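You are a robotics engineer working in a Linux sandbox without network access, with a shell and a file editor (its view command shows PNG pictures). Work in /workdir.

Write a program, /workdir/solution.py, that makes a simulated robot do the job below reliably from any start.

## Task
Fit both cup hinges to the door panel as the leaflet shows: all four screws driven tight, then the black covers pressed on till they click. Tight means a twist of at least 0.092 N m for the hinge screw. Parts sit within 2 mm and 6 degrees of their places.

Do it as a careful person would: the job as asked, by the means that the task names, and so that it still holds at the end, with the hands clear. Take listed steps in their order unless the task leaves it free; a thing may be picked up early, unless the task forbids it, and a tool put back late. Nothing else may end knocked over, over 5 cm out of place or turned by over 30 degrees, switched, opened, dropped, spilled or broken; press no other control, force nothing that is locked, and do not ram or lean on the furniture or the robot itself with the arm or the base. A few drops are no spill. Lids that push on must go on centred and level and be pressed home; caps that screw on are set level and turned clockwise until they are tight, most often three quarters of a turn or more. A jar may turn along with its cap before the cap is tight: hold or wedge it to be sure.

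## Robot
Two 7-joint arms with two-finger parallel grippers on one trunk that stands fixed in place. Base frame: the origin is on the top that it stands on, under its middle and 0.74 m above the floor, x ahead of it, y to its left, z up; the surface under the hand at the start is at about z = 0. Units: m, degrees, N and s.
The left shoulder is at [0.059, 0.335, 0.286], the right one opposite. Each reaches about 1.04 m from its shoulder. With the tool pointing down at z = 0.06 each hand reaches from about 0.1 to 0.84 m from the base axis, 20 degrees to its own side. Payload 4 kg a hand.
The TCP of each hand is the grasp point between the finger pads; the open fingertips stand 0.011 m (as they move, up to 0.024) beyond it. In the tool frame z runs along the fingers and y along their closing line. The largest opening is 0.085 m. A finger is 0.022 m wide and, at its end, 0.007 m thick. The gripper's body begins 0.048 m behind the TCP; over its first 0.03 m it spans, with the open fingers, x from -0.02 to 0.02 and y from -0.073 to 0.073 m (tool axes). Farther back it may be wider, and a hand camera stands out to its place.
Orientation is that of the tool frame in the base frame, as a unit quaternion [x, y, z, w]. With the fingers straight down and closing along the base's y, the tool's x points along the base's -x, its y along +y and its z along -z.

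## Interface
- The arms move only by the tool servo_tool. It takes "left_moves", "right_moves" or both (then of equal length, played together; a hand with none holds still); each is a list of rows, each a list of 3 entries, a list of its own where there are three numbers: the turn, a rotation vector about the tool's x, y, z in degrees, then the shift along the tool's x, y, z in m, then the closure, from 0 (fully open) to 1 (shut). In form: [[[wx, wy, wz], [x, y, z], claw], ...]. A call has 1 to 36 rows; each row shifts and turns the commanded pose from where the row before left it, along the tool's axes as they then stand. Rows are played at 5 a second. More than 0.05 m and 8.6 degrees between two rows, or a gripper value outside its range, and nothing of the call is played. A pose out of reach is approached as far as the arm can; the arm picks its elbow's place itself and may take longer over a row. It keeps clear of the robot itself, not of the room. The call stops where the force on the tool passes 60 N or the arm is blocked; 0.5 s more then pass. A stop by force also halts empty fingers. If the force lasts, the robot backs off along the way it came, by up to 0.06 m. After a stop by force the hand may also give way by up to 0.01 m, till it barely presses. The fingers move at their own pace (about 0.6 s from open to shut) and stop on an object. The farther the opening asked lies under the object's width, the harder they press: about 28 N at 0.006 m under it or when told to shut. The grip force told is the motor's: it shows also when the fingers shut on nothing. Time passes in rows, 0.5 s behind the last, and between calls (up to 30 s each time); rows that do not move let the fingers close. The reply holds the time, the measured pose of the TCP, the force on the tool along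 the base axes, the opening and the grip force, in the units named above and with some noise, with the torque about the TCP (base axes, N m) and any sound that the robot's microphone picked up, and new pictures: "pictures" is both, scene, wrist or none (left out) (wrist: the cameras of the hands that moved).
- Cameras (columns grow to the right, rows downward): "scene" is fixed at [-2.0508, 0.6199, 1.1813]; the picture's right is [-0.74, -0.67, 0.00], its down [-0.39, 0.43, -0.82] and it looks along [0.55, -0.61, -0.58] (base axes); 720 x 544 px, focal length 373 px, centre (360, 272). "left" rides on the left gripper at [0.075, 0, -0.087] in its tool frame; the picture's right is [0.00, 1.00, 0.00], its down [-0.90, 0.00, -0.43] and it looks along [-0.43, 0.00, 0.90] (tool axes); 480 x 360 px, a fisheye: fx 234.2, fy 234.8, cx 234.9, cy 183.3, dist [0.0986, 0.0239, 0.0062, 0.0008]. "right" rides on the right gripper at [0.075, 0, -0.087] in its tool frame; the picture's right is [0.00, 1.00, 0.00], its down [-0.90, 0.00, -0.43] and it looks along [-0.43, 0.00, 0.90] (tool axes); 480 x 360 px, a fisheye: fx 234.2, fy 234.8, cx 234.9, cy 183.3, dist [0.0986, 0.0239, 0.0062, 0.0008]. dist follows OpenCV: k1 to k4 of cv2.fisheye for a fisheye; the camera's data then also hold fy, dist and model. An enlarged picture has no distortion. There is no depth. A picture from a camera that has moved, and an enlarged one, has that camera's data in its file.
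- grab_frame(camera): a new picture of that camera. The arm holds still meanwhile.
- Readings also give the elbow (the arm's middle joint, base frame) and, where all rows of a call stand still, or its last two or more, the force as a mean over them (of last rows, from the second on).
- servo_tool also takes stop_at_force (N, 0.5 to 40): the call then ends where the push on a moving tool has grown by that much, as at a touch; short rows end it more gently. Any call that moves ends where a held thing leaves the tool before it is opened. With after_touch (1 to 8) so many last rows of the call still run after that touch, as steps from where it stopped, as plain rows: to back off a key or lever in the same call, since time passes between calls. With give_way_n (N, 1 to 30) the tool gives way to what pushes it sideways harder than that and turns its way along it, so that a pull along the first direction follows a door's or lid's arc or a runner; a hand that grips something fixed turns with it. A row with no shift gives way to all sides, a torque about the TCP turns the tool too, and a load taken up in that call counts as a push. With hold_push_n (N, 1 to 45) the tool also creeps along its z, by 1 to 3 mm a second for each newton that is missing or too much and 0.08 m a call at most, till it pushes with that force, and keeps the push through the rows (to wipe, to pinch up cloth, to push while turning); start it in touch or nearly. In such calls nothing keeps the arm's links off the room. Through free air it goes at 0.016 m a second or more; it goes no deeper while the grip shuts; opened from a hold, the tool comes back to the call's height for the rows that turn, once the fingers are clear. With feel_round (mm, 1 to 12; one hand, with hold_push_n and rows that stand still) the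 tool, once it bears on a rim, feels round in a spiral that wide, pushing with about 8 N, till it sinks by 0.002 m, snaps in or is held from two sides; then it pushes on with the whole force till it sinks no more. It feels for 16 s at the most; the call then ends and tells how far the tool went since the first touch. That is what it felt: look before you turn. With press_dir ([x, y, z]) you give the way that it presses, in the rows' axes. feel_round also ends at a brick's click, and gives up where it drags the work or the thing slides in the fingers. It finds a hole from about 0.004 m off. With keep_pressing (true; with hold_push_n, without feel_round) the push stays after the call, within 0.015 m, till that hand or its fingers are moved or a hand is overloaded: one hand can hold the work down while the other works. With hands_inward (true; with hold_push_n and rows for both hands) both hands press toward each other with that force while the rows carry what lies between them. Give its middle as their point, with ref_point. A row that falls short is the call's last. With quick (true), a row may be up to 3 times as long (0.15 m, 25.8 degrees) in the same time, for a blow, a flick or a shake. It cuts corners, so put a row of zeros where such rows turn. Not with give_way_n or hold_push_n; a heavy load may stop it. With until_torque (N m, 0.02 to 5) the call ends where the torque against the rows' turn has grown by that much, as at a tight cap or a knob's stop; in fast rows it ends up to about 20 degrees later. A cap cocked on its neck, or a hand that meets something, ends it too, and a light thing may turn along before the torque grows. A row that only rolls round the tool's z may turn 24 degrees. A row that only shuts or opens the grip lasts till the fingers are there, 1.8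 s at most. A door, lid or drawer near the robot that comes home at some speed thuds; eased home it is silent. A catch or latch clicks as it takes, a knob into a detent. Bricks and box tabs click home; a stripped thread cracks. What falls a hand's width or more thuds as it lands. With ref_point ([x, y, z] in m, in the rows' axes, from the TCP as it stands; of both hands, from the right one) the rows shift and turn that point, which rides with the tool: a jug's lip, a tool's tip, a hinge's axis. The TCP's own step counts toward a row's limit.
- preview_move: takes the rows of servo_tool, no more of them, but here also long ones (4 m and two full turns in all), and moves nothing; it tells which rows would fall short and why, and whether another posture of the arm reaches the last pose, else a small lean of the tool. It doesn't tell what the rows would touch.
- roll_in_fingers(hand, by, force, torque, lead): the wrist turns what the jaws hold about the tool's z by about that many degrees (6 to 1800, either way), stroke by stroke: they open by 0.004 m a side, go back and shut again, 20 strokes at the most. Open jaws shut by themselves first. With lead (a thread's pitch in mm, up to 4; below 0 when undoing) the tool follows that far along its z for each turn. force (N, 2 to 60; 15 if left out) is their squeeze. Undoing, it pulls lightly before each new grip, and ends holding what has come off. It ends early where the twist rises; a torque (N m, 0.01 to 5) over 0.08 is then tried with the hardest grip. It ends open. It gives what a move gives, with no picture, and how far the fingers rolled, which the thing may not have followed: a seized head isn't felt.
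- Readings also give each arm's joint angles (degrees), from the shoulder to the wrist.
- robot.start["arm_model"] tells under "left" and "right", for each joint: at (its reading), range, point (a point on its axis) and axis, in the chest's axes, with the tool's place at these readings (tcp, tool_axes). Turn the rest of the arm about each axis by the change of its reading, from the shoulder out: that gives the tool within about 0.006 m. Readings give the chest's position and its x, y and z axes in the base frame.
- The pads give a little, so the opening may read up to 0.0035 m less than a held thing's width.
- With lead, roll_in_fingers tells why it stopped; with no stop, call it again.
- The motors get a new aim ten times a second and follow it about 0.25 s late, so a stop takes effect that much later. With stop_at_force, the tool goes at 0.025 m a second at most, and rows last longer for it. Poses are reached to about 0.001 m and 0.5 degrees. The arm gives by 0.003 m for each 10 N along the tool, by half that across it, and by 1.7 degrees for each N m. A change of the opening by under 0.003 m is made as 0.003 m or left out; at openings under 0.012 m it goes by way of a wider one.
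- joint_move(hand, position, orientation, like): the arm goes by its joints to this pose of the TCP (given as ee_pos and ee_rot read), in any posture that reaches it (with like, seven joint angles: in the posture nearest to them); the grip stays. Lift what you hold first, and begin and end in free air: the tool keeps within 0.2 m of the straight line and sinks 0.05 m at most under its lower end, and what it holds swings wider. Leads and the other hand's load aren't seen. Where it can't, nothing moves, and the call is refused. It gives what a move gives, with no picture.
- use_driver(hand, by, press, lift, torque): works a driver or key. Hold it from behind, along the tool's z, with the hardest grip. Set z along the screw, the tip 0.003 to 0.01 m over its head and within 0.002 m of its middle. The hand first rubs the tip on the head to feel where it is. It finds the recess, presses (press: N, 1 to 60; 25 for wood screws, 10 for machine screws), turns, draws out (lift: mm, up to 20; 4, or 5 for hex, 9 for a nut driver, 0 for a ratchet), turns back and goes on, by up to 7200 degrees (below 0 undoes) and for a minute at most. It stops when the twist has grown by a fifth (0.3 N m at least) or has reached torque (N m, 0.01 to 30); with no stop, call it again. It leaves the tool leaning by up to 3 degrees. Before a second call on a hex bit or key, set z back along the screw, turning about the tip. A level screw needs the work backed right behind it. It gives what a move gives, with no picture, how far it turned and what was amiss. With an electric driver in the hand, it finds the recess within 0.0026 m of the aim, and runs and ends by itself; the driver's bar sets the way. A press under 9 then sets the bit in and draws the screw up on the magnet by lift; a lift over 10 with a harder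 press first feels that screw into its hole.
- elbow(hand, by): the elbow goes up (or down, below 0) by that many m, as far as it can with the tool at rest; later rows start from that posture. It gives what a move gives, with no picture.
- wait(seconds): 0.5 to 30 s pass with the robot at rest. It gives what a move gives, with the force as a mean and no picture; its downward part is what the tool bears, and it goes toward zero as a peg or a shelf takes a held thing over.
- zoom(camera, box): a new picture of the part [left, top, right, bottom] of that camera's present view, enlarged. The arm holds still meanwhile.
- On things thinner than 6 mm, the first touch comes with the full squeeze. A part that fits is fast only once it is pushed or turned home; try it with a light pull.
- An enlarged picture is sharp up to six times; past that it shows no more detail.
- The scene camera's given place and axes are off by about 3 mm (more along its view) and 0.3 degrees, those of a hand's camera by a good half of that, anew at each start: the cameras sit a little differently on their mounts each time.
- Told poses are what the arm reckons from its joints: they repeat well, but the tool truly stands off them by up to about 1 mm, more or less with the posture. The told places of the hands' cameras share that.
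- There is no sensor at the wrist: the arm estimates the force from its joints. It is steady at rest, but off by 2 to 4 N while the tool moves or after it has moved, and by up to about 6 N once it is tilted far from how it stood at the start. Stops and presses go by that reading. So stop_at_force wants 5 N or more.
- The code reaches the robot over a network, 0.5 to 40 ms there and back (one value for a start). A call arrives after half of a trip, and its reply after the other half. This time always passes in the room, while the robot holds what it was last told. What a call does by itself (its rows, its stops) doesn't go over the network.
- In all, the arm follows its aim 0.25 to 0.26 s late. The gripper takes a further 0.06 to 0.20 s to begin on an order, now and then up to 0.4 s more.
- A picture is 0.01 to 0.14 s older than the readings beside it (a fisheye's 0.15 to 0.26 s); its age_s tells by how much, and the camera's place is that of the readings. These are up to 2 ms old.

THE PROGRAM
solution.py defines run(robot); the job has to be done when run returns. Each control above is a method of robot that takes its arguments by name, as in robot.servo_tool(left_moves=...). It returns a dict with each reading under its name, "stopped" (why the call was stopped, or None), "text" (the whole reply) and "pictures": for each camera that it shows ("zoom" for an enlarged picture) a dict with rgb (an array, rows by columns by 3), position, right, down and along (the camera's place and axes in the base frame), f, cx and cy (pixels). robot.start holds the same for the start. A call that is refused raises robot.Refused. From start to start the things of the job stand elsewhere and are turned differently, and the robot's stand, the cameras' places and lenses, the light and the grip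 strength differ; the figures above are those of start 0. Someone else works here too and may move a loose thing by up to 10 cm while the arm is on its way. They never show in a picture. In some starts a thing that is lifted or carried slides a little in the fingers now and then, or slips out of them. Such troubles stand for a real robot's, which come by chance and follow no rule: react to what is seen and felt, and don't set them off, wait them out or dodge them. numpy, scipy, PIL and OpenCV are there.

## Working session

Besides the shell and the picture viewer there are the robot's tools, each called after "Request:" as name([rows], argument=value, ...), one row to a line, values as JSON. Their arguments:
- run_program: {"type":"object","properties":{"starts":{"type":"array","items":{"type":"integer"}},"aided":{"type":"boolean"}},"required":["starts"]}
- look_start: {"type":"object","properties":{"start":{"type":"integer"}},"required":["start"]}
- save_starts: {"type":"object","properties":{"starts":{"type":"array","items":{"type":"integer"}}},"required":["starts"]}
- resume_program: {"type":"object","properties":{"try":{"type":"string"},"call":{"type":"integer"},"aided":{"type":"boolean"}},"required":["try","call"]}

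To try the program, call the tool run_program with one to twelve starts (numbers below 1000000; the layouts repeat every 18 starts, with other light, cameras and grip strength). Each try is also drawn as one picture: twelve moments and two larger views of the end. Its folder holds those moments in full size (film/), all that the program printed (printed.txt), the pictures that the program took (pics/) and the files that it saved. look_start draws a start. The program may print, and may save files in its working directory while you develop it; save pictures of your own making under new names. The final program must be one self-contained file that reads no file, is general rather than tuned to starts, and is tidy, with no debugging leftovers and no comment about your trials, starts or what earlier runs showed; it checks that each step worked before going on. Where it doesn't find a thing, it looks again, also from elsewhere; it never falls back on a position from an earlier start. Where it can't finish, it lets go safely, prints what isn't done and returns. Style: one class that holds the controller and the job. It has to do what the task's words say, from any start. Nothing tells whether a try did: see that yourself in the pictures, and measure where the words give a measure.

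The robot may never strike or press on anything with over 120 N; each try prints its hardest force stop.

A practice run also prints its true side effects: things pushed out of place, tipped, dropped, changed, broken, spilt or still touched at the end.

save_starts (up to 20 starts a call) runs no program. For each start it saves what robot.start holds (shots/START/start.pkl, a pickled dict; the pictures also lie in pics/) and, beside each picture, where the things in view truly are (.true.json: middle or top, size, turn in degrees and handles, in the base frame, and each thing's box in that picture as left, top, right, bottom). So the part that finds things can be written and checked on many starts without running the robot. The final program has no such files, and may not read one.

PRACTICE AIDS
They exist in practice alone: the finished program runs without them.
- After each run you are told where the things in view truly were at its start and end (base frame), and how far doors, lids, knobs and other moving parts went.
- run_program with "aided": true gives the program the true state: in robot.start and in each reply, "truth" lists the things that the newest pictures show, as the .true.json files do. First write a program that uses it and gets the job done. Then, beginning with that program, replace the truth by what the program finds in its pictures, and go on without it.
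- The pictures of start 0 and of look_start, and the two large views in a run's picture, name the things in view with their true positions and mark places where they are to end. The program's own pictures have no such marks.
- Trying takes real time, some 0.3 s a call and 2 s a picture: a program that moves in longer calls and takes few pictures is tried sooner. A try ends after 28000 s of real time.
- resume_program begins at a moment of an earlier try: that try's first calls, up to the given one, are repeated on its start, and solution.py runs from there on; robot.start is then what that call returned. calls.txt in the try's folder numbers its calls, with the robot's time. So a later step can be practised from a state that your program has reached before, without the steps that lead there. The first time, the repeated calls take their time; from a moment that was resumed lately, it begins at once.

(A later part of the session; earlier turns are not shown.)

```bash
cd /workdir && cat src/f_job.py
```

```text
# ---------------------------------------------------------------- the robot at its job

class HingeFitter:
    """One hand works at a time while the other is parked. A step whose check fails is a setback;
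    it is then begun again from a new look, with other choices."""

    def __init__(self, robot):
        self.robot, self.state, self.sounds = robot, robot.start, ''
        self.arms = {hand: arm_model(robot.start, hand) for hand in HANDS}
        for arm, other in zip(self.arms.values(), reversed(self.arms.values())):
            arm.fence = boxes_of([Item(model=UPPER_ARM, frame=placed(other.shoulder * [1, 1, 0]))])
        self.lens = {hand: as_view(robot.start['pictures'][hand], np.eye(4)) for hand in HANDS}
        self.mount = {hand: inverse(self.tool(hand)) @ told_camera(robot.start['pictures'][hand]) for hand in HANDS}
        self.claw = {hand: 0.0 for hand in HANDS}
        self.hand, self.awake, self.parked, self.load = HANDS[0], False, False, None
        self.things, self.missed_at, self.mirages, self.dead_ends = [], [], [], []
        self.stand = self.add(STAND, np.eye(4))
        self.wall = self.add(WALL, placed((0.565, 0, 0)))
        self.unseen = self.add(UNSEEN, placed((0, 1.2, 0)))
        self.panel = self.driver = self.block = None
        self.cups = [Item(name=f'the {side} hinge', seat=placed((x * MM, y * MM, CUP_FLOOR)), hinge=None, cover=None)
                     for side, (x, y) in zip(('right', 'left'), CUPS)]
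        self.holes = [Item(name=f'the {side} screw of {cup.name}', cup=cup, y=y, screw=None, tried=False, tight=False)
                      for cup in self.cups for side, y in zip(('right', 'left'), HOLES_Y)]
        self.setbacks, self.dice = 0, np.random.default_rng(0)

    # ------------------------------------------------------------ readings and what is known

    def call(self, name, **arguments):
        try:
            reply = getattr(self.robot, name)(**arguments)
        except self.robot.Refused as refusal:
            raise Trouble(f'{name} was refused: {refusal}')
        if 'left_ee_pos' in reply:
            self.state = reply
        self.sounds += str(reply.get('heard') or '')
        return reply

    def reading(self, name, hand=None):
        return np.array(self.state[f'{hand or self.hand}_{name}'])

    def tool(self, hand=None):
        frame = placed(self.reading('ee_pos', hand))
        frame[:3, :3] = Rotation.from_quat(self.reading('ee_rot', hand)).as_matrix()
        return frame

    def joints(self, hand=None):
        return np.radians(self.reading('joint angles', hand))

    def add(self, model, frame, score=1.0):
        """Notes a thing. Its seat is its frame on the panel once it is fitted there."""
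        self.things.append(Item(model=model, frame=frame, score=score, seat=None, examined=False))
        return self.things[-1]

    def miss(self, thing, point):
        """Forgets a thing, which is to be looked for round a point."""
        self.things.remove(thing)
        self.missed_at.append(point[:2])

    def loose(self, model):
        return [thing for thing in self.things if thing.model.name == model.name and thing.seat is None]

    def fitted(self):
        return [thing for thing in self.things if thing.seat is not None]

    def fix(self, thing, seat):
        thing.frame, thing.seat = self.panel.frame @ seat, seat

    def move_panel(self, frame):
        self.panel.frame = frame
        for thing in self.fitted():
            self.fix(thing, thing.seat)

    def move_block(self, frame):
        self.block.frame, self.driver.frame = frame, frame @ DRIVER.rest

    @staticmethod
    def flange(cup, y=0.0):
        """The frame on the panel's face under a point of a hinge's flange."""
        return cup.seat @ placed((FLANGE_X * MM, y * MM, PANEL_TOP - CUP_FLOOR))

    def obstacles(self, *spared):
        held = self.load and self.load.thing
        return boxes_of(thing for thing in self.things if thing is not held and thing not in spared)

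    def spheres(self, hand):
        """The room that a hand takes as it is now."""
        spheres = hand_spheres(min(self.reading('opening', hand), 0.085))
        if self.load and hand == self.hand:
            return np.vstack([spheres, load_spheres(self.load.thing.model, self.load.hold)])
        return spheres

    def pads(self):
        return [(fingers(round(self.reading('opening') / MM)), self.tool())]

    def in_hand(self):
        return [(self.load.thing.model, self.tool() @ self.load.hold)] if self.load else []

    # ------------------------------------------------------------ moving

    def rows(self, frames):
        steps = [inverse(first) @ second for first, second in zip([self.tool(), *frames], frames)]
        return [[Rotation.from_matrix(step[:3, :3]).as_rotvec(degrees=True).tolist(), step[:3, 3].tolist(),
                 self.claw[self.hand]] for step in steps]

    def play(self, frames, **options):
        """Takes the tool through frames and lets it come to rest. Tells whether a wanted touch
        ended the move."""
        rows, stopped = self.rows([*frames, frames[-1], frames[-1]]), None
        while rows and not stopped:
            stopped = self.call('servo_tool', **{f'{self.hand}_moves': rows[:36]}, **options)['stopped']
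            rows = rows[36:]
        if stopped:
            self.call('wait', seconds=0.6)
        if self.load and self.reading('opening') < self.load.grasp.width - 4 * MM:
            thing, self.load = self.load.thing, None
            self.miss(thing, self.tool()[:3, 3])
            raise Trouble(f'the {thing.model.name} slipped out of the fingers')
        if stopped and not options:
            raise Trouble(f'a move was stopped: {stopped}')
        return bool(stopped)

    def slide(self, frame, step=0.02, **options):
        return self.play(between(self.tool(), frame, step), **options)

    def rise(self, height, step=0.015):
        self.slide(shifted(self.tool(), UP * height), step)

    def feel(self, height, force=8, step=4 * MM):
        """Goes straight up or down until it touches or has come that far. Tells whether it touched."""
        return self.slide(shifted(self.tool(), UP * height), step, stop_at_force=force)

    def settle(self, frame, point, tolerance):
        """Goes to a frame and corrects until a point of the tool is where that frame puts it."""
        self.slide(frame, 0.012)
        for _ in range(10):
            error = apply(frame, point) - apply(self.tool(), point)
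            if np.linalg.norm(error * [1, 1, 0.3]) < tolerance:
                break
            self.slide(shifted(self.tool(), 0.6 * error))

    def grip(self, opening):
        claw = float(np.clip(1 - opening / 0.085, 0, 1))
        if claw != self.claw[self.hand]:
            self.claw[self.hand] = claw
            self.play([self.tool()])

    def would_fall_short(self, frames):
        rows = self.rows([*frames[5:-1:len(frames) // 36 + 1], frames[-1]])
        return self.call('preview_move', **{f'{self.hand}_moves': rows})[f'{self.hand} hand would fall short']

    def travel(self, goal):
        """Takes the hand to a frame by a way that is clear."""
        way = route(self.arms[self.hand], self.joints(), self.tool(), goal, self.spheres(self.hand), self.obstacles())
        if way and not self.would_fall_short(way.frames):
            self.parked = False
            for leg in (way.frames[5:6], way.frames[6:-5], [goal]):
                corners = [self.tool(), *leg]
                if not alike(corners[0], corners[-1], 3 * MM, 2):
                    self.play([frame for a, b in zip(corners, corners[1:]) for frame in between(a, b, 0.035, 8)])
        if not alike(self.tool(), goal, 8 * MM, 4):
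            self.dead_ends.append(goal)
            raise Trouble('the arm has no clear way to its goal')

    def raise_elbow(self):
        """Undoes the sideways drift of the elbow that long moves leave behind."""
        shoulder_bend, swivel = np.degrees(self.joints()[1:3])
        if 30 < abs(swivel) and (shoulder_bend > 0 or abs(swivel) < 60):
            self.call('elbow', hand=self.hand, by=0.2)

    def park(self):
        """Takes the hand up and aside, and leaves the arm in its plain posture."""
        if self.parked:
            return
        shoulder, bearing = self.arms[self.hand].shoulder * [1, 1, 0], 55 * SIDE[self.hand]
        frame = tool_frames([*shoulder + 0.36 * direction(bearing) + 0.35 * UP, bearing + 180, 0])
        try:
            self.travel(frame)
            self.raise_elbow()
        except Trouble:
            self.feel(0.36 - self.tool()[2, 3], 15, 0.03)
            outward = (self.tool()[:3, 3] - shoulder) * [1, 1, 0]
            self.slide(shifted(self.tool(), 0.3 * unit(outward) - outward), 0.03)
        if not alike(self.tool(), frame, 0.02, 5) or np.abs(self.joints()[[2, 4]]).max() > 0.6:
            self.call('joint_move', hand=self.hand, position=frame[:3, 3].tolist(), like=[-bearing, 10, 0, 90, 0, 80, 0],
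                      orientation=Rotation.from_matrix(frame[:3, :3]).as_quat().tolist())
        self.parked = True

    def use(self, hand):
        if hand != self.hand:
            self.park()
            self.hand = hand

    def choose(self, options):
        """The cheapest option whose hand can go through all its stops. An option has a hand, a cost
        and stops (frame, spheres, boxes). After setbacks the costs are shaken, to try other ways."""
        best, ways, found = None, {}, 0
        self.raise_elbow()
        for option in options:
            option.cost += (option.hand != self.hand) * 0.4 + self.dice.random() * min(self.setbacks, 4) * 0.3
        for option in sorted(options, key=lambda option: option.cost):
            if found >= 4 or len(ways) > 80 or best and option.cost > best.cost - 0.3:
                break
            joints, frame, key = self.joints(option.hand), self.tool(option.hand), option.hand.encode()
            for goal, spheres, boxes in option.stops:
                key += goal.tobytes()
                if key not in ways:
                    ways[key] = route(self.arms[option.hand], joints, frame, goal, spheres, boxes)
                if ways[key] is None:
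                    break
                option.cost += ways[key].cost + 3 * sum(alike(goal, end, 0.015, 8) for end in self.dead_ends)
                joints, frame = ways[key].joints, goal
            else:
                found += 1
                best = option if best is None or option.cost < best.cost else best
        return best

    # ------------------------------------------------------------ seeing

    def camera(self):
        return self.tool() @ self.mount[self.hand]

    def overview(self):
        """The upper part of the hand camera's picture, where the fingers are not in the way."""
        picture = self.call('grab_frame', camera=self.hand)['pictures'][self.hand]
        return as_view({**picture, 'rgb': picture['rgb'][:205]}, self.camera(), self.in_hand())

    def closeup(self, point, size, in_front=None):
        """An enlarged picture that reaches by size to all sides of a point."""
        local, lens = apply(inverse(self.camera()), point), self.lens[self.hand]
        pixels = lens_pixels(lens, (local[:2] + circle(2 * size, corners=4)) / local[2])
        corners = np.clip([pixels.min(0), pixels.max(0)], 0, lens.rgb.shape[1::-1])
        picture = self.call('zoom', camera=self.hand, box=[int(value) for value in corners.flat])['pictures']['zoom']
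        return as_view(picture, self.camera(), self.pads() + self.in_hand() if in_front is None else in_front)

    def calibrate(self):
        """Finds how far the camera sits off its told place, from where it shows the open pads."""
        tool, model = self.tool(), fingers(round(self.reading('opening') / MM, 1))
        views = [self.closeup(apply(tool, (0.011, side * 0.0455, -0.007)), 0.018, ()) for side in (-1, 1)]
        shifts = (grid((4, 5, 5), 1) * [1, 0.6, 1.4] * MM) @ tool[:3, :3].T
        frame, score = best_shift(model, tool, shifts, views, 'xyz', (5, 2, 1), axes=tool)
        if score > 0.17:
            self.mount[self.hand] = inverse(frame) @ self.camera()

    def look_at(self, point, distances, slant, yaws, leans=(0, 12, -12, 25, -25, 40)):
        """Brings a camera to one of the distances from a point, which it then sees at a slant
        from the fingers' direction. Of the leans of its sight line, small ones are preferred."""
        ray, options, boxes = np.array([-np.sin(np.radians(slant)), 0, np.cos(np.radians(slant))]), [], self.obstacles()
        sights = list(product(distances, yaws, leans))
        screens = boxes_of(thing for thing in self.things if thing.model in (HINGE, DRIVER, BLOCK, RACK, LEAFLET, STAND))
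        for hand in (self.hand,) if self.load else HANDS:
            eye, spheres = self.mount[hand][:3, 3], self.spheres(hand)
            frames = np.array([tool_frames([*point, yaw, slant + lean]) @ placed(-eye - distance * ray)
                               for distance, yaw, lean in sights])
            costs = strain(self.arms[hand], frames[:, None], spheres + [0, 0, 0, 5 * MM], boxes)
            options += [Item(hand=hand, stops=[(frame, spheres, boxes)],
                             cost=cost + (lean / 20) ** 2 + 3 * (distance / distances[0] - 1)
                             + 3 * screened(point + UP * 5 * MM, apply(frame, eye), screens, 2 * MM))
                        for frame, cost, (distance, _, lean) in zip(frames, costs, sights) if cost < np.inf]
        option = self.choose(options)
        if option is None:
            raise Trouble('no camera can be brought over the place')
        self.use(option.hand)
        self.travel(option.stops[0][0])

    def look_over(self, point):
        self.look_at(np.array([*point[:2], 0]), (0.41, 0.46, 0.58), 8, range(0, 360, 90))
        if not self.load:
            self.grip(0.085)
        return self.overview()

    def find(self, model, spots, level, step, sure):
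        """Looks down on one spot after another until a large thing shows. Gives its frame and the views."""
        views = []
        for spot in spots:
            views.append(self.look_over(spot))
            centre = np.array([*spot[:2], 0])
            guesses = scan(model, [placed(centre, yaw) for yaw in range(-60, 61, 4)], views[-1],
                           placed(centre + UP * level), 0.25, step, 4)
            frame, score = best_fit(refine(model, guess, views[-1:], blurs=(2, 1)) for guess in guesses)
            if score > sure:
                return frame, views
        raise Trouble(f'the {model.name} was not found')

    def find_panel(self, spots):
        frame, views = self.find(PANEL, spots, PANEL_TOP, 3 * MM, 0.38)
        self.panel = self.panel or self.add(PANEL, frame)
        self.move_panel(frame)
        return views

    def find_furnishings(self, views):
        """Finds what stands round the panel, and frees the room that was unseen until then."""
< truncated lines 295-516 >
...(thing.frame, model.middle), (0.16, 0.19, 0.24), 17, range(0, 360, 30))
            if self.locate(thing):
                return thing
        raise Trouble(f'no loose {model.name} was found')

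    def fetch(self, model, goals):
        """Takes up a part so that it can be brought to one of the goals. Where it lies badly for
        that, it is first set down on the panel in a better way."""
        for _ in range(4):
            if self.load:
                return
            thing = self.driver if model is DRIVER else self.pick(model)
            option = direct = self.choose([option for option in self.transfers(thing, thing.frame, goals, True)
                                           if option.cost < 5 + self.setbacks])
            if not direct and model is not DRIVER:
                rests = self.rests(thing.model, lambda frame: min(
                    (option.cost for option in self.transfers(thing, frame, goals, True)), default=np.inf))
                option = rests and self.choose(self.transfers(thing, thing.frame, lambda hold: rests, False))
            if not option:
                thing.score *= 0.5
                break
            if self.take(option) and not direct:
                self.set_down([option.goal])
        if not self.load:
            raise Trouble(f'no way to take the {model.name} was found')

    def take(self, option):
        """Takes up a thing, unless a close look shows that it lies otherwise than was thought."""
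        thing, grasp_, model, planned = option.thing, option.grasp, option.thing.model, option.thing.frame
        self.use(option.hand)
        self.grip(min(grasp_.opening, self.reading('opening')))
        self.travel(option.stops[0][0])
        self.grip(grasp_.opening)
        if not (self.locate_driver() if model is DRIVER else self.locate(thing)) or not alike(planned, thing.frame, 0.01, 12):
            return False
        target = thing.frame @ grasp_.approach
        self.settle(shifted(target, UP * model.hover * (0.4 if model is SCREW else 0.9)), grasp_.spot, MM)
        self.feel(target[2, 3] + 2 * MM - self.tool()[2, 3], step=3 * MM)
        if self.tool()[2, 3] < target[2, 3] + 4 * MM:
            self.settle(target, grasp_.spot, (0.35 if model is SCREW else 0.8) * MM)
            miss = (apply(inverse(self.tool()) @ target, grasp_.spot) - grasp_.spot) * [1, 0, 1]
            self.grip(0)
            if abs(self.reading('opening') - grasp_.width) < 2.5 * MM:
                self.load = Item(thing=thing, grasp=grasp_, hold=shifted(grasp_.hold, miss))
                self.rise(model.hover, 0.008)
                return True
            self.grip(grasp_.opening)
        self.dead_ends.append(option.stops[0][0])
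        self.rise(target[2, 3] + model.hover - self.tool()[2, 3])
        raise Trouble(f'the fingers did not get hold of the {model.name}')

    def bring(self, goals):
        """Carries the load to where the way in to the best of the goals begins. Gives that goal."""
        load, boxes, spheres = self.load, self.obstacles(), self.spheres(self.hand)
        option = self.choose([Item(hand=self.hand, goal=goal, cost=cost, stops=[(entry, spheres, boxes)])
                              for goal, entry, cost in self.arrivals(self.hand, load.grasp, load.hold, goals, boxes)])
        if option is None:
            raise Trouble(f'no way to bring the {load.thing.model.name} was found')
        self.travel(option.stops[0][0])
        return option.goal

    def present(self, model, goals):
        """Fetches a part, brings it to one of the goals and makes sure how it is held. Gives the goal."""
        self.fetch(model, goals)
        goal = self.bring(goals(self.load.hold))
        if not self.locate_load():
            self.put_aside()
            raise Trouble(f'the {model.name} did not sit well in the fingers')
        return goal

    def height_over(self, frame, point=np.zeros(3)):
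        return (apply(self.tool() @ self.load.hold, point) - apply(frame, point))[2]

    def hover(self, frame, height, point=np.zeros(3), tolerance=0.25 * MM):
        """Brings the load over a frame and down to a height, with its given point precisely in place.
        After setbacks it aims a little aside. Tells whether it got there without a touch."""
        aside = self.dice.uniform(-1, 1, 3) * [1, 1, 0] * min(self.setbacks, 4) * 0.25 * MM
        target = shifted(frame @ inverse(self.load.hold), aside + UP * height)
        self.slide(shifted(target, UP * max(self.height_over(frame, point) - height, 0)), 0.012)
        if self.feel(height - self.height_over(frame, point)):
            return False
        self.settle(target, apply(self.load.hold, point), tolerance)
        return True

    def insert(self, frame, height, slack, point=np.zeros(3), force=6):
        """Lowers the load from a height into its frame. If it stops short by more than the slack,
        it is lifted clear again."""
        if self.hover(frame, height, point):
            self.feel(-height - 4 * MM, force, min(height / 6, 2 * MM))
        if self.height_over(frame, point) > slack:
            self.rise(height + 0.01, 4 * MM)
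            raise Trouble(f'the {self.load.thing.model.name} did not go in')

    def release(self, spare, height):
        """Opens the fingers by so much and lifts them off. Gives the thing."""
        load, self.load = self.load, None
        load.thing.frame = self.tool() @ load.hold
        self.grip(load.grasp.width + spare)
        self.rise(height, 6 * MM)
        return load.thing

    def set_down(self, goals):
        goal, model = self.bring(goals), self.load.thing.model
        if self.hover(goal.frame, 4 * MM, tolerance=MM):
            self.feel(-(4.5 if model is SCREW else 8) * MM, 6, MM)
        vars(self.release(0.012, model.hover)).update(frame=goal.frame, examined=False)

    def put_aside(self):
        """Sets the load down on the panel or where it came from; the driver goes into its block."""
        thing = self.load.thing
        if thing is self.driver:
            self.return_driver()
        else:
            self.set_down(self.rests(thing.model) + [Item(frame=thing.frame, cost=2, way=[UP * thing.model.hover, UP * 2 * MM])])

    # ------------------------------------------------------------ the steps of the job

    def fit_hinge(self, cup):
        def goals(hold):
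            frame = self.panel.frame @ cup.seat
            aside = (frame @ inverse(hold))[:3, 1] * (0.06 if abs(hold[1, 1]) > 0.7 else 0.045)
            return [Item(frame=frame, cost=0, way=[side * aside + UP * 0.06, UP * 0.06, UP * 0.03, UP * 0]) for side in (-1, 1)]

        self.present(HINGE, goals)
        self.locate_panel(cup.seat @ placed(UP * (PANEL_TOP - CUP_FLOOR)))
        seat = self.panel.frame @ cup.seat
        self.insert(seat, PANEL_TOP - CUP_FLOOR + 3 * MM, 4 * MM, force=8)
        hinge = self.release(0.02, HINGE.hover)
        view = self.closeup(apply(seat, UP * HINGE.level), HINGE.size)
        frame, score = best_fit(refine(HINGE, turned(seat, yaw) @ LEAN, [view], blurs=(5, 3, 1.5),
                                       others=[(PANEL, self.panel.frame)]) for yaw in (-6, 0, 6))
        hinge.model, hinge.frame = HINGE, frame
        if score < HINGE.sure or not alike(frame, seat @ LEAN, 3 * MM, 1.5 + 0.2 * self.setbacks):
            raise Trouble('the hinge does not sit true in its cup')
        cup.hinge, cup.seat = hinge, turned(cup.seat, wrap(heading(frame[:3, 0]) - heading(seat[:3, 0])))
        self.fix(hinge, cup.seat @ LEAN)

    def stand_screw(self, hole):
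        seat = self.flange(hole.cup, hole.y)

        def goals(hold):
            frames = [(turned(self.panel.frame @ seat @ STANDING, yaw), yaw) for yaw in range(-150, 181, 30)]
            return [Item(frame=frame, cost=(yaw / 120) ** 2, yaw=yaw,
                         way=[side * frame[:3, 1] * 0.03 + UP * 0.025, UP * 0.025, UP * 0])
                    for frame, yaw in frames for side in (-1, 1)]

        if hole.tried and not self.load:
            self.look_at(apply(self.panel.frame @ seat, UP * 8 * MM), (0.18, 0.22), 12, range(0, 360, 30), (-30, 30))
            self.locate_panel(seat)
            hole.tried = self.locate_screw(hole)
            if hole.tried:
                return
        goal = self.present(SCREW, goals)
        entry = self.tool()
        self.locate_panel(seat)
        self.insert(turned(self.panel.frame @ seat @ STANDING, goal.yaw), 4.7 * MM, 1.7 * MM, SCREW_TIP, 5)
        hole.screw, hole.tried = self.release(7 * MM, 0.025), True
        self.slide(entry, 0.012)
        self.fix(hole.screw, seat @ STANDING)
        self.locate_panel(seat)
        if not self.locate_screw(hole):
            raise Trouble('the screw did not stay in its hole')

    def drive_screw(self, hole):
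        seat = self.flange(hole.cup, hole.y)

        def goals(hold):
            frames = [turned(self.panel.frame @ hole.screw.seat, yaw) for yaw in range(0, 360, 30)]
            return [Item(frame=frame, cost=0.5 * (1 + (frame @ inverse(hold))[0, 0]),
                         way=[UP * 0.035 - (frame @ inverse(hold))[:3, 0] * 0.018, UP * 0.012, -UP * 0.012])
                    for frame in frames]

        yaw = heading(self.present(DRIVER, goals).frame[:3, 0])
        self.locate_panel(seat)
        if not self.locate_screw(hole):
            raise Trouble('the screw is no longer in its hole')
        head = apply(hole.screw.frame, UP * 2.1 * MM)
        if not self.hover(placed(head, yaw), 7 * MM, tolerance=0.4 * MM):
            self.rise(0.01)
            raise Trouble('the driver touched something on its way down')
        self.sounds = ''
        self.call('use_driver', hand=self.hand, by=7200, press=12, lift=5, torque=0.13)
        deepest, clicked = self.tool(), 'click' in self.sounds
        self.withdraw()
        self.locate_load()
        if not clicked or (deepest @ self.load.hold)[2, 3] > (self.panel.frame @ seat @ DRIVEN)[2, 3] + 2 * MM:
            raise Trouble('the screw was not driven home')
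        hole.tight = True
        self.fix(hole.screw, seat @ DRIVEN)
        self.fix(hole.cup.hinge, hole.cup.seat)

    def withdraw(self):
        """Eases the bit out of the screw, so that it doesn't lift the panel."""
        for _ in range(5):
            self.rise(2 * MM, MM)
        self.rise(0.03, 0.005)

    def return_driver(self):
        home = self.block.frame @ DRIVER.rest
        aside = -(home @ inverse(self.load.hold))[:3, 0] * 0.025
        self.bring([Item(frame=home, cost=0, way=[aside + UP * 0.1, UP * 0.08, UP * 0])])
        self.locate_load()
        frame, score = match(BLOCK, self.block.frame, self.closeup(apply(self.block.frame, UP * BLOCK.level), BLOCK.size), 0.02)
        if score < BLOCK.sure:
            spots = [self.block.frame[:2, 3] + shift for shift in ((0, 0), (-0.08, 0), (0, -0.08))]
            self.block.frame = self.find(BLOCK, spots, BLOCK.level, 2 * MM, 0.3)[0]
            raise Trouble('the tool block is not where it was seen')
        self.block.frame = frame
        self.insert(frame @ DRIVER.rest, 0.07, 6 * MM)
        self.release(0.03, 0.06)
        self.move_block(frame)

    def fit_cover(self, cup):
        seat = self.flange(cup)

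        def goals(hold):
            frame = self.panel.frame @ seat
            back = -frame[:3, 0] * 0.012
            return [Item(frame=turned(frame, yaw), yaw=yaw, cost=0.5 * (1 + (turned(frame, yaw) @ inverse(hold))[0, 0]),
                         way=[back + UP * 0.075, back + UP * 0.02, UP * 0.011, UP * 0]) for yaw in (0, 180)]

        goal = self.present(COVER, goals)
        self.locate_panel(seat)
        frame, self.sounds = turned(self.panel.frame @ seat, goal.yaw), ''
        self.slide(shifted(frame @ inverse(self.load.hold), goal.way[1]), 0.012)
        if self.hover(frame, 9 * MM):
            self.feel(-0.011, 6, MM)
        while ('snap' not in self.sounds and self.reading('force')[2] < 34
               and -4 * MM < self.height_over(frame) < 4.5 * MM):
            self.rise(-1.5 * MM)
        if 'snap' not in self.sounds:
            self.rise(0.02, 4 * MM)
            raise Trouble('the cover did not click')
        cup.cover = self.release(0.019, 0.075)
        self.fix(cup.cover, seat)

    def wake(self):
        """Lifts both hands clear, parks them, and calibrates their cameras."""
        for self.hand in HANDS:
            x, _, z = self.tool()[:3, 3]
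            self.rise(max(0.33 - z, 0), 0.03)
            self.slide(shifted(self.tool(), (min(0.45 - x, 0), 0, 0)), 0.03)
        for self.hand in HANDS[::-1]:
            self.parked = False
            self.park()
            self.calibrate()
        self.awake = True

    def steps_left(self):
        """What remains to do, in its order, as (description, method, arguments)."""
        steps = [] if self.awake else [('get the arms ready', self.wake, ())]
        steps += [] if self.driver else [('find the panel and the parts', self.survey, ())]
        steps += [(f'fit {cup.name}', self.fit_hinge, (cup,)) for cup in self.cups if not cup.hinge]
        standing = [(f'set {hole.name}', self.stand_screw, (hole,)) for hole in self.holes if not hole.screw]
        driving = [(f'tighten {hole.name}', self.drive_screw, (hole,)) for hole in self.holes if not hole.tight]
        if self.load and self.load.thing is self.driver and (standing or not driving):
            steps.append(('put the driver back', self.return_driver, ()))
        return steps + standing + driving + [(f'press the cover on {cup.name}', self.fit_cover, (cup,))
                                             for cup in self.cups if not cup.cover]

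    def start_afresh(self):
        """Puts the load aside and takes the arm back to its plain posture."""
        if self.load:
            self.put_aside()
        self.park()

    def let_go(self):
        """Sets the load down right where it is, by touch, and lifts the hand clear."""
        if self.load:
            self.feel(-self.tool()[2, 3])
            self.release(0.015, 0.08)
        self.park()

    def attempt(self, description, step, arguments=()):
        try:
            step(*arguments)
        except Trouble as trouble:
            print(f'Trying to {description}: {trouble}.')
            return False
        return True

    def run(self):
        for _ in range(120):
            if not self.steps_left() or self.setbacks > 15:
                break
            if self.attempt(*self.steps_left()[0]):
                self.setbacks, self.dead_ends = 0, []
            else:
                self.setbacks += 1
                if self.setbacks % 4 == 0:
                    self.attempt('start afresh', self.start_afresh)
        if not self.attempt('clear the hands', self.start_afresh):
            self.attempt('let go', self.let_go)
        for description, _, _ in self.steps_left():
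            print(f'Not done: {description}.')


def run(robot):
    HingeFitter(robot).run()
```

```bash
cd /workdir && sed -n 290,520p src/f_job.py
```

```text
        self.move_panel(frame)
        return views

    def find_furnishings(self, views):
        """Finds what stands round the panel, and frees the room that was unseen until then."""
        centre = self.panel.frame[:3, 3]
        leaflets = [placed(centre + (0.17, 0, 0), yaw, 36.2) for yaw in (-4, 0, 4)]
        fits = {LEAFLET: sweep(LEAFLET, leaflets, views, (0.1, 0.15, 0)),
                RACK: sweep(RACK, [placed(centre + (0.03, -0.43, 0))], views, (0.12, 0.12, 0)),
                SCREW_BLOCK: sweep(SCREW_BLOCK, [placed(centre - (0.19, 0, 0))], views, (0.07, 0.12, 0)),
                DRIVER: orange_handle(placed(centre + (0.05, 0.22, 0)) @ DRIVER.rest, views, 0.15)}
        if min(score for _, score in fits.values()) < 0.11:
            raise Trouble('not all that stands round the panel was found')
        things = {model: self.add(model, frame) for model, (frame, _) in fits.items()}
        self.driver = things[DRIVER]
        self.block = self.add(BLOCK, footing(DRIVER, self.driver.frame))
        self.add(HAND_TOOLS, self.block.frame)
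        self.wall.frame = placed((things[LEAFLET].frame[0, 3] + 0.19, 0, 0))
        self.unseen.frame = placed((0, things[RACK].frame[1, 3] - 0.1, 0))

    def tiles(self, point):
        """Four enlarged pictures that cover the table round a point, with their middles."""
        centres = [np.array([*point[:2] + shift, 0]) for shift in rectangle(0.16, 0.16)]
        return [(self.closeup(centre, 0.105), centre) for centre in centres]

    def support(self, model, point, eye):
        """Where a part rests, on a cover, the panel or the table, that seems to rest at a point of the table."""
        sight = (eye - point - UP * model.level) / (eye[2] - model.level)
        for thing in self.loose(COVER) * (model is SCREW) + [self.panel]:
            low, high = thing.model.boxes[0]
            spot = point + sight * (thing.frame[2, 3] + high[2])
            if (np.abs(apply(inverse(thing.frame), spot)) < high)[:2].all():
                return spot
        return point

    def on_rim(self, point, margin):
        """Whether a point is at an edge of the panel or at one of its cups."""
        local = apply(inverse(self.panel.frame), point)[:2]
        return (abs((np.abs(local) - PANEL.boxes[0][1][:2]).max()) < margin
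                or min(np.linalg.norm(local - cup.seat[:2, 3]) for cup in self.cups) < 0.026 + margin)

    def note(self, model, frame, score, eye, screens, margin):
        """Keeps a sighting of a loose part, unless something known stands there."""
        def near(other, place):
            return np.linalg.norm((apply(place, other.middle) - apply(frame, model.middle))[:2]) < 0.45 * model.size

        point = footing(model, frame)[:3, 3] + UP * model.level
        if screened(point, eye, boxes_of(screens), margin) or not -0.07 < point[0] < self.wall.frame[0, 3]:
            return
        score *= 0.6 ** sum(kind is model and near(kind, place) for kind, place in self.mirages)
        twins = [thing for thing in self.loose(model) if near(thing.model, thing.frame)]
        if not twins:
            self.add(model, frame, score)
        elif score > twins[0].score:
            vars(twins[0]).update(model=model, frame=frame, score=score)

    def find_parts(self, tiles, hinges):
        """Notes the hinges, of the given models, and the covers and screws that the tiles show."""
        screens = [thing for thing in self.things if thing is not self.panel
                   and not any(thing in self.loose(model) for model in (HINGE, COVER, SCREW))]
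        for models in (hinges, [COVER]):
            wanted = 2 - sum(thing.model is models[0] for thing in self.fitted())
            for model, (view, centre) in product(models * (wanted > 0), tiles):
                eye = view.frame[:3, 3]
                for guess in sightings(model, centre, 0, view, 0.1, MM, 5):
                    point = footing(model, guess)[:3, 3]
                    guess = shifted(guess, self.support(model, point, eye) - point)
                    frame, score = refine(model, guess, [view], blurs=(2, 1), share=1)
                    if score > 0.24:
                        score *= 0.6 if self.on_rim(footing(model, frame)[:3, 3], 0.01) else 1
                        self.note(model, frame, score, eye, screens, -2 * MM)
            for thing in sorted(self.loose(models[0]), key=lambda thing: -thing.score)[wanted:]:
                self.things.remove(thing)
            screens += self.loose(HINGE)
        for view, centre in tiles:
            eye = view.frame[:3, 3]
            for point, strength in specks(view, centre + UP * SCREW.level, 0.11):
                foot = self.support(SCREW, point - UP * SCREW.level, eye)
                doubtful = self.on_rim(foot, 0.006) or screened(point, eye, boxes_of(self.loose(COVER)), 4 * MM)
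                self.note(SCREW, placed(foot) @ SCREW.rest, strength * (0.6 if doubtful else 1), eye, screens, 3 * MM)

    def survey_spots(self):
        y, shake = self.panel.frame[1, 3], self.dice.uniform(-0.02, 0.02, 2) * min(self.setbacks, 2)
        return [shake + spot for spot in ((0.42, y + 0.11), (0.12, y + 0.11), (0.12, y - 0.21), (0.42, y - 0.21))]

    def survey(self):
        views, tiles = self.find_panel([(0.36, y) for y in (0.15, 0.5, -0.2, 0.7, -0.5)]), []
        x, y = self.panel.frame[:2, 3]
        views.append(self.look_over((min(x + 0.05, 0.42), y + 0.24)))
        for spot in self.survey_spots():
            views.append(self.look_over(spot))
            tiles += self.tiles(spot)
        views.append(self.look_over((min(x + 0.03, 0.42), y - 0.4)))
        self.move_panel(refine(PANEL, self.panel.frame, views, blurs=(2, 1), share=0)[0])
        self.find_furnishings(views)
        self.find_parts(tiles, [HINGE])

    def search(self, spots):
        """Looks for loose parts round the spots, from well over whatever may stand there."""
        if self.tool()[2, 3] < 0.15:
            self.feel(0.05)
        tiles = []
        for spot in spots:
            self.look_over(spot)
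            tiles += self.tiles(spot)
        self.find_parts(tiles, HINGES)

    def locate(self, thing):
        """Takes a close look at a loose part. Tells whether it is there; if not, it is forgotten."""
        model, middle = thing.model, apply(thing.frame, thing.model.middle)
        view = self.closeup(middle, model.size)
        frame, score = match(model, thing.frame, view, 0.017)
        if model is SCREW:
            score *= glitter(view, frame) > 0.04
        else:
            sight = (view.frame[:3, 3] - middle) / (view.frame[2, 3] - middle[2])
            askew = best_fit(refine(model, shifted(frame, sight * rise), [view], 'xyzXYZ', blurs=(5, 3, 1.5))
                             for rise in (-0.012, 0, 0.012))
            frame, score = askew if askew[1] > 1.2 * score else (frame, score)
        if score > model.sure:
            vars(thing).update(frame=frame, score=1.0, examined=True)
            return True
        self.mirages.append((model, thing.frame))
        if thing.score > 0.1:
            self.miss(thing, middle)
        else:
            self.things.remove(thing)
        return False

    def locate_driver(self):
        """Takes a close look at the driver's top from over it. Tells whether it is there."""
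        view = self.closeup(apply(self.driver.frame, UP * 0.19), DRIVER.size)
        frame, score = match(DRIVER, self.driver.frame, view, 0.02)
        there = score > DRIVER.sure and orange_handle(frame, [view], 0)[1] > 0.15
        if not there:
            frame, _ = orange_handle(self.driver.frame, [self.look_over(self.driver.frame[:3, 3])], 0.13)
        self.move_block(footing(DRIVER, frame))
        return there

    def locate_panel(self, seat):
        """Corrects the panel's place from a close look at one of its seats."""
        point, parts = seat[:3, 3], [(PANEL, np.eye(4))] + [(thing.model, thing.seat) for thing in self.fitted()]
        wide, near = [self.closeup(apply(self.panel.frame, point), size) for size in (0.09, 0.035)]
        frame, _ = best_shift(joined(parts, point, 0.12), self.panel.frame, grid((0.012, 0.012, 0), 1.5 * MM),
                              [wide], 'xyZ', share=0)
        frame, score = refine(joined(parts, point, 0.03), frame, [near], 'xy', share=0.4)
        if score < 0.25:
            self.find_panel([self.panel.frame[:2, 3] + shift for shift in ((0, 0), (0, 0.1), (0, -0.1))])
            raise Trouble('the panel is not where it was seen')
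        self.move_panel(frame)

    def locate_load(self):
        """Finds how the held thing sits in the fingers. Tells whether it is still held well."""
        load, model, tool = self.load, self.load.thing.model, self.tool()
        views = [self.closeup(apply(tool @ load.hold, point), size, self.pads()) for point, size in model.details]
        frame, score = best_shift(model, tool @ load.hold, -UP * np.linspace(-0.4, 1, 71)[:, None] * model.play, views,
                                  model.freedom, axes=placed(yaw=tool_pose(tool)[3]), share=0)
        load.hold = inverse(tool) @ frame
        return score > model.sure and alike(load.hold, load.grasp.hold, 0.6 * model.play + MM, 8)

    def locate_screw(self, hole):
        """Tells whether a screw shows in a hole, and notes how deep it is in."""
        seat = self.flange(hole.cup, hole.y)
        view = self.closeup(apply(self.panel.frame @ seat, UP * 8 * MM), 0.018)
        frame, score = best_shift(SCREW, self.panel.frame @ seat @ (STANDING + DRIVEN) / 2, grid((0, 0, 5.5 * MM), 0.5 * MM),
                                  [view], 'xy', others=[(thing.model, thing.frame) for thing in (self.panel, hole.cup.hinge)])
        found = inverse(self.panel.frame @ seat) @ frame
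        if score > SCREW.sure and np.linalg.norm(found[:2, 3]) < 2.5 * MM:
            hole.screw = hole.screw or self.add(SCREW, frame)
            self.fix(hole.screw, seat @ found)
        elif hole.screw:
            self.miss(hole.screw, frame[:3, 3])
            hole.screw = None
        return hole.screw is not None

    # ------------------------------------------------------------ taking and setting down

    def arrivals(self, hand, grasp_, hold, goals, boxes):
        """The options to bring a part, so held, to goals. A goal has the part's frame, a cost,
        and the shifts from there along which the tool comes in."""
        ways = np.array([[shifted(goal.frame @ inverse(hold), shift) for shift in goal.way] for goal in goals])
        spheres = np.vstack([hand_spheres(grasp_.width), hand_spheres(min(grasp_.width + 7 * MM, 0.085))])
        costs = strain(self.arms[hand], ways, spheres, boxes)
        return [(goal, way[0], cost + goal.cost) for goal, way, cost in zip(goals, ways, costs) if cost < np.inf]

    def transfers(self, thing, frame, goals, final):
        """The options to take a thing from a frame and bring it to one of the goals."""
        model, boxes, options = thing.model, self.obstacles(thing), []
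        all_boxes = boxes + boxes_of([Item(model=model, frame=frame)])
        for grasp_, hand in product(model.grasps, HANDS):
            if final and not grasp_.final:
                continue
            tool, spread = frame @ grasp_.approach, hand_spheres(grasp_.opening)
            way = np.array([shifted(tool, UP * model.hover * part) for part in (1, 0.5, 0)])
            cost = strain(self.arms[hand], way[None], np.vstack([spread, hand_spheres(grasp_.width)]), boxes)[0]
            if cost < np.inf:
                laden = np.vstack([hand_spheres(grasp_.width), load_spheres(model, grasp_.hold)])
                options += [Item(hand=hand, thing=thing, grasp=grasp_, goal=goal, cost=grasp_.cost + cost + more,
                                 stops=[(way[0], spread, all_boxes), (entry, laden, boxes)])
                            for goal, entry, more in self.arrivals(hand, grasp_, grasp_.hold, goals(grasp_.hold), boxes)]
        return options

    def rests(self, model, cost=lambda frame: 0.0):
        """Goals that set a part down on a free place of the panel."""
        frames, boxes = [], self.obstacles(self.panel, self.stand)
        for x, y in product((-0.055, -0.01), (-0.09, 0, 0.09)):
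            point = apply(self.panel.frame, (x, y, PANEL_TOP))
            if gaps(np.array([[*point, 0.04]]), boxes, 0)[0] > 0:
                frames += [placed(point, yaw) @ model.rest for yaw in range(0, 360, 30)]
        goals = [Item(frame=frame, cost=cost(frame), way=[UP * model.hover, UP * 2 * MM]) for frame in frames]
        return [goal for goal in goals if goal.cost < np.inf]

    def pick(self, model):
        """The loose part to take next; looks for one if none is known. A screw is too small
        to be sure of from afar."""
        for _ in range(12):
            if self.missed_at:
                self.search([self.missed_at.pop()])
            if not self.loose(model):
                self.search(self.survey_spots())
            if not self.loose(model):
                break
            thing = max(self.loose(model), key=lambda part: part.score)
            if model is not SCREW or thing.examined:
                return thing
            thing.score *= 0.8
            self.look_at(apply(thing.frame, model.middle), (0.16, 0.19, 0.24), 17, range(0, 360, 30))
            if self.locate(thing):
                return thing
        raise Trouble(f'no loose {model.name} was found')
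```

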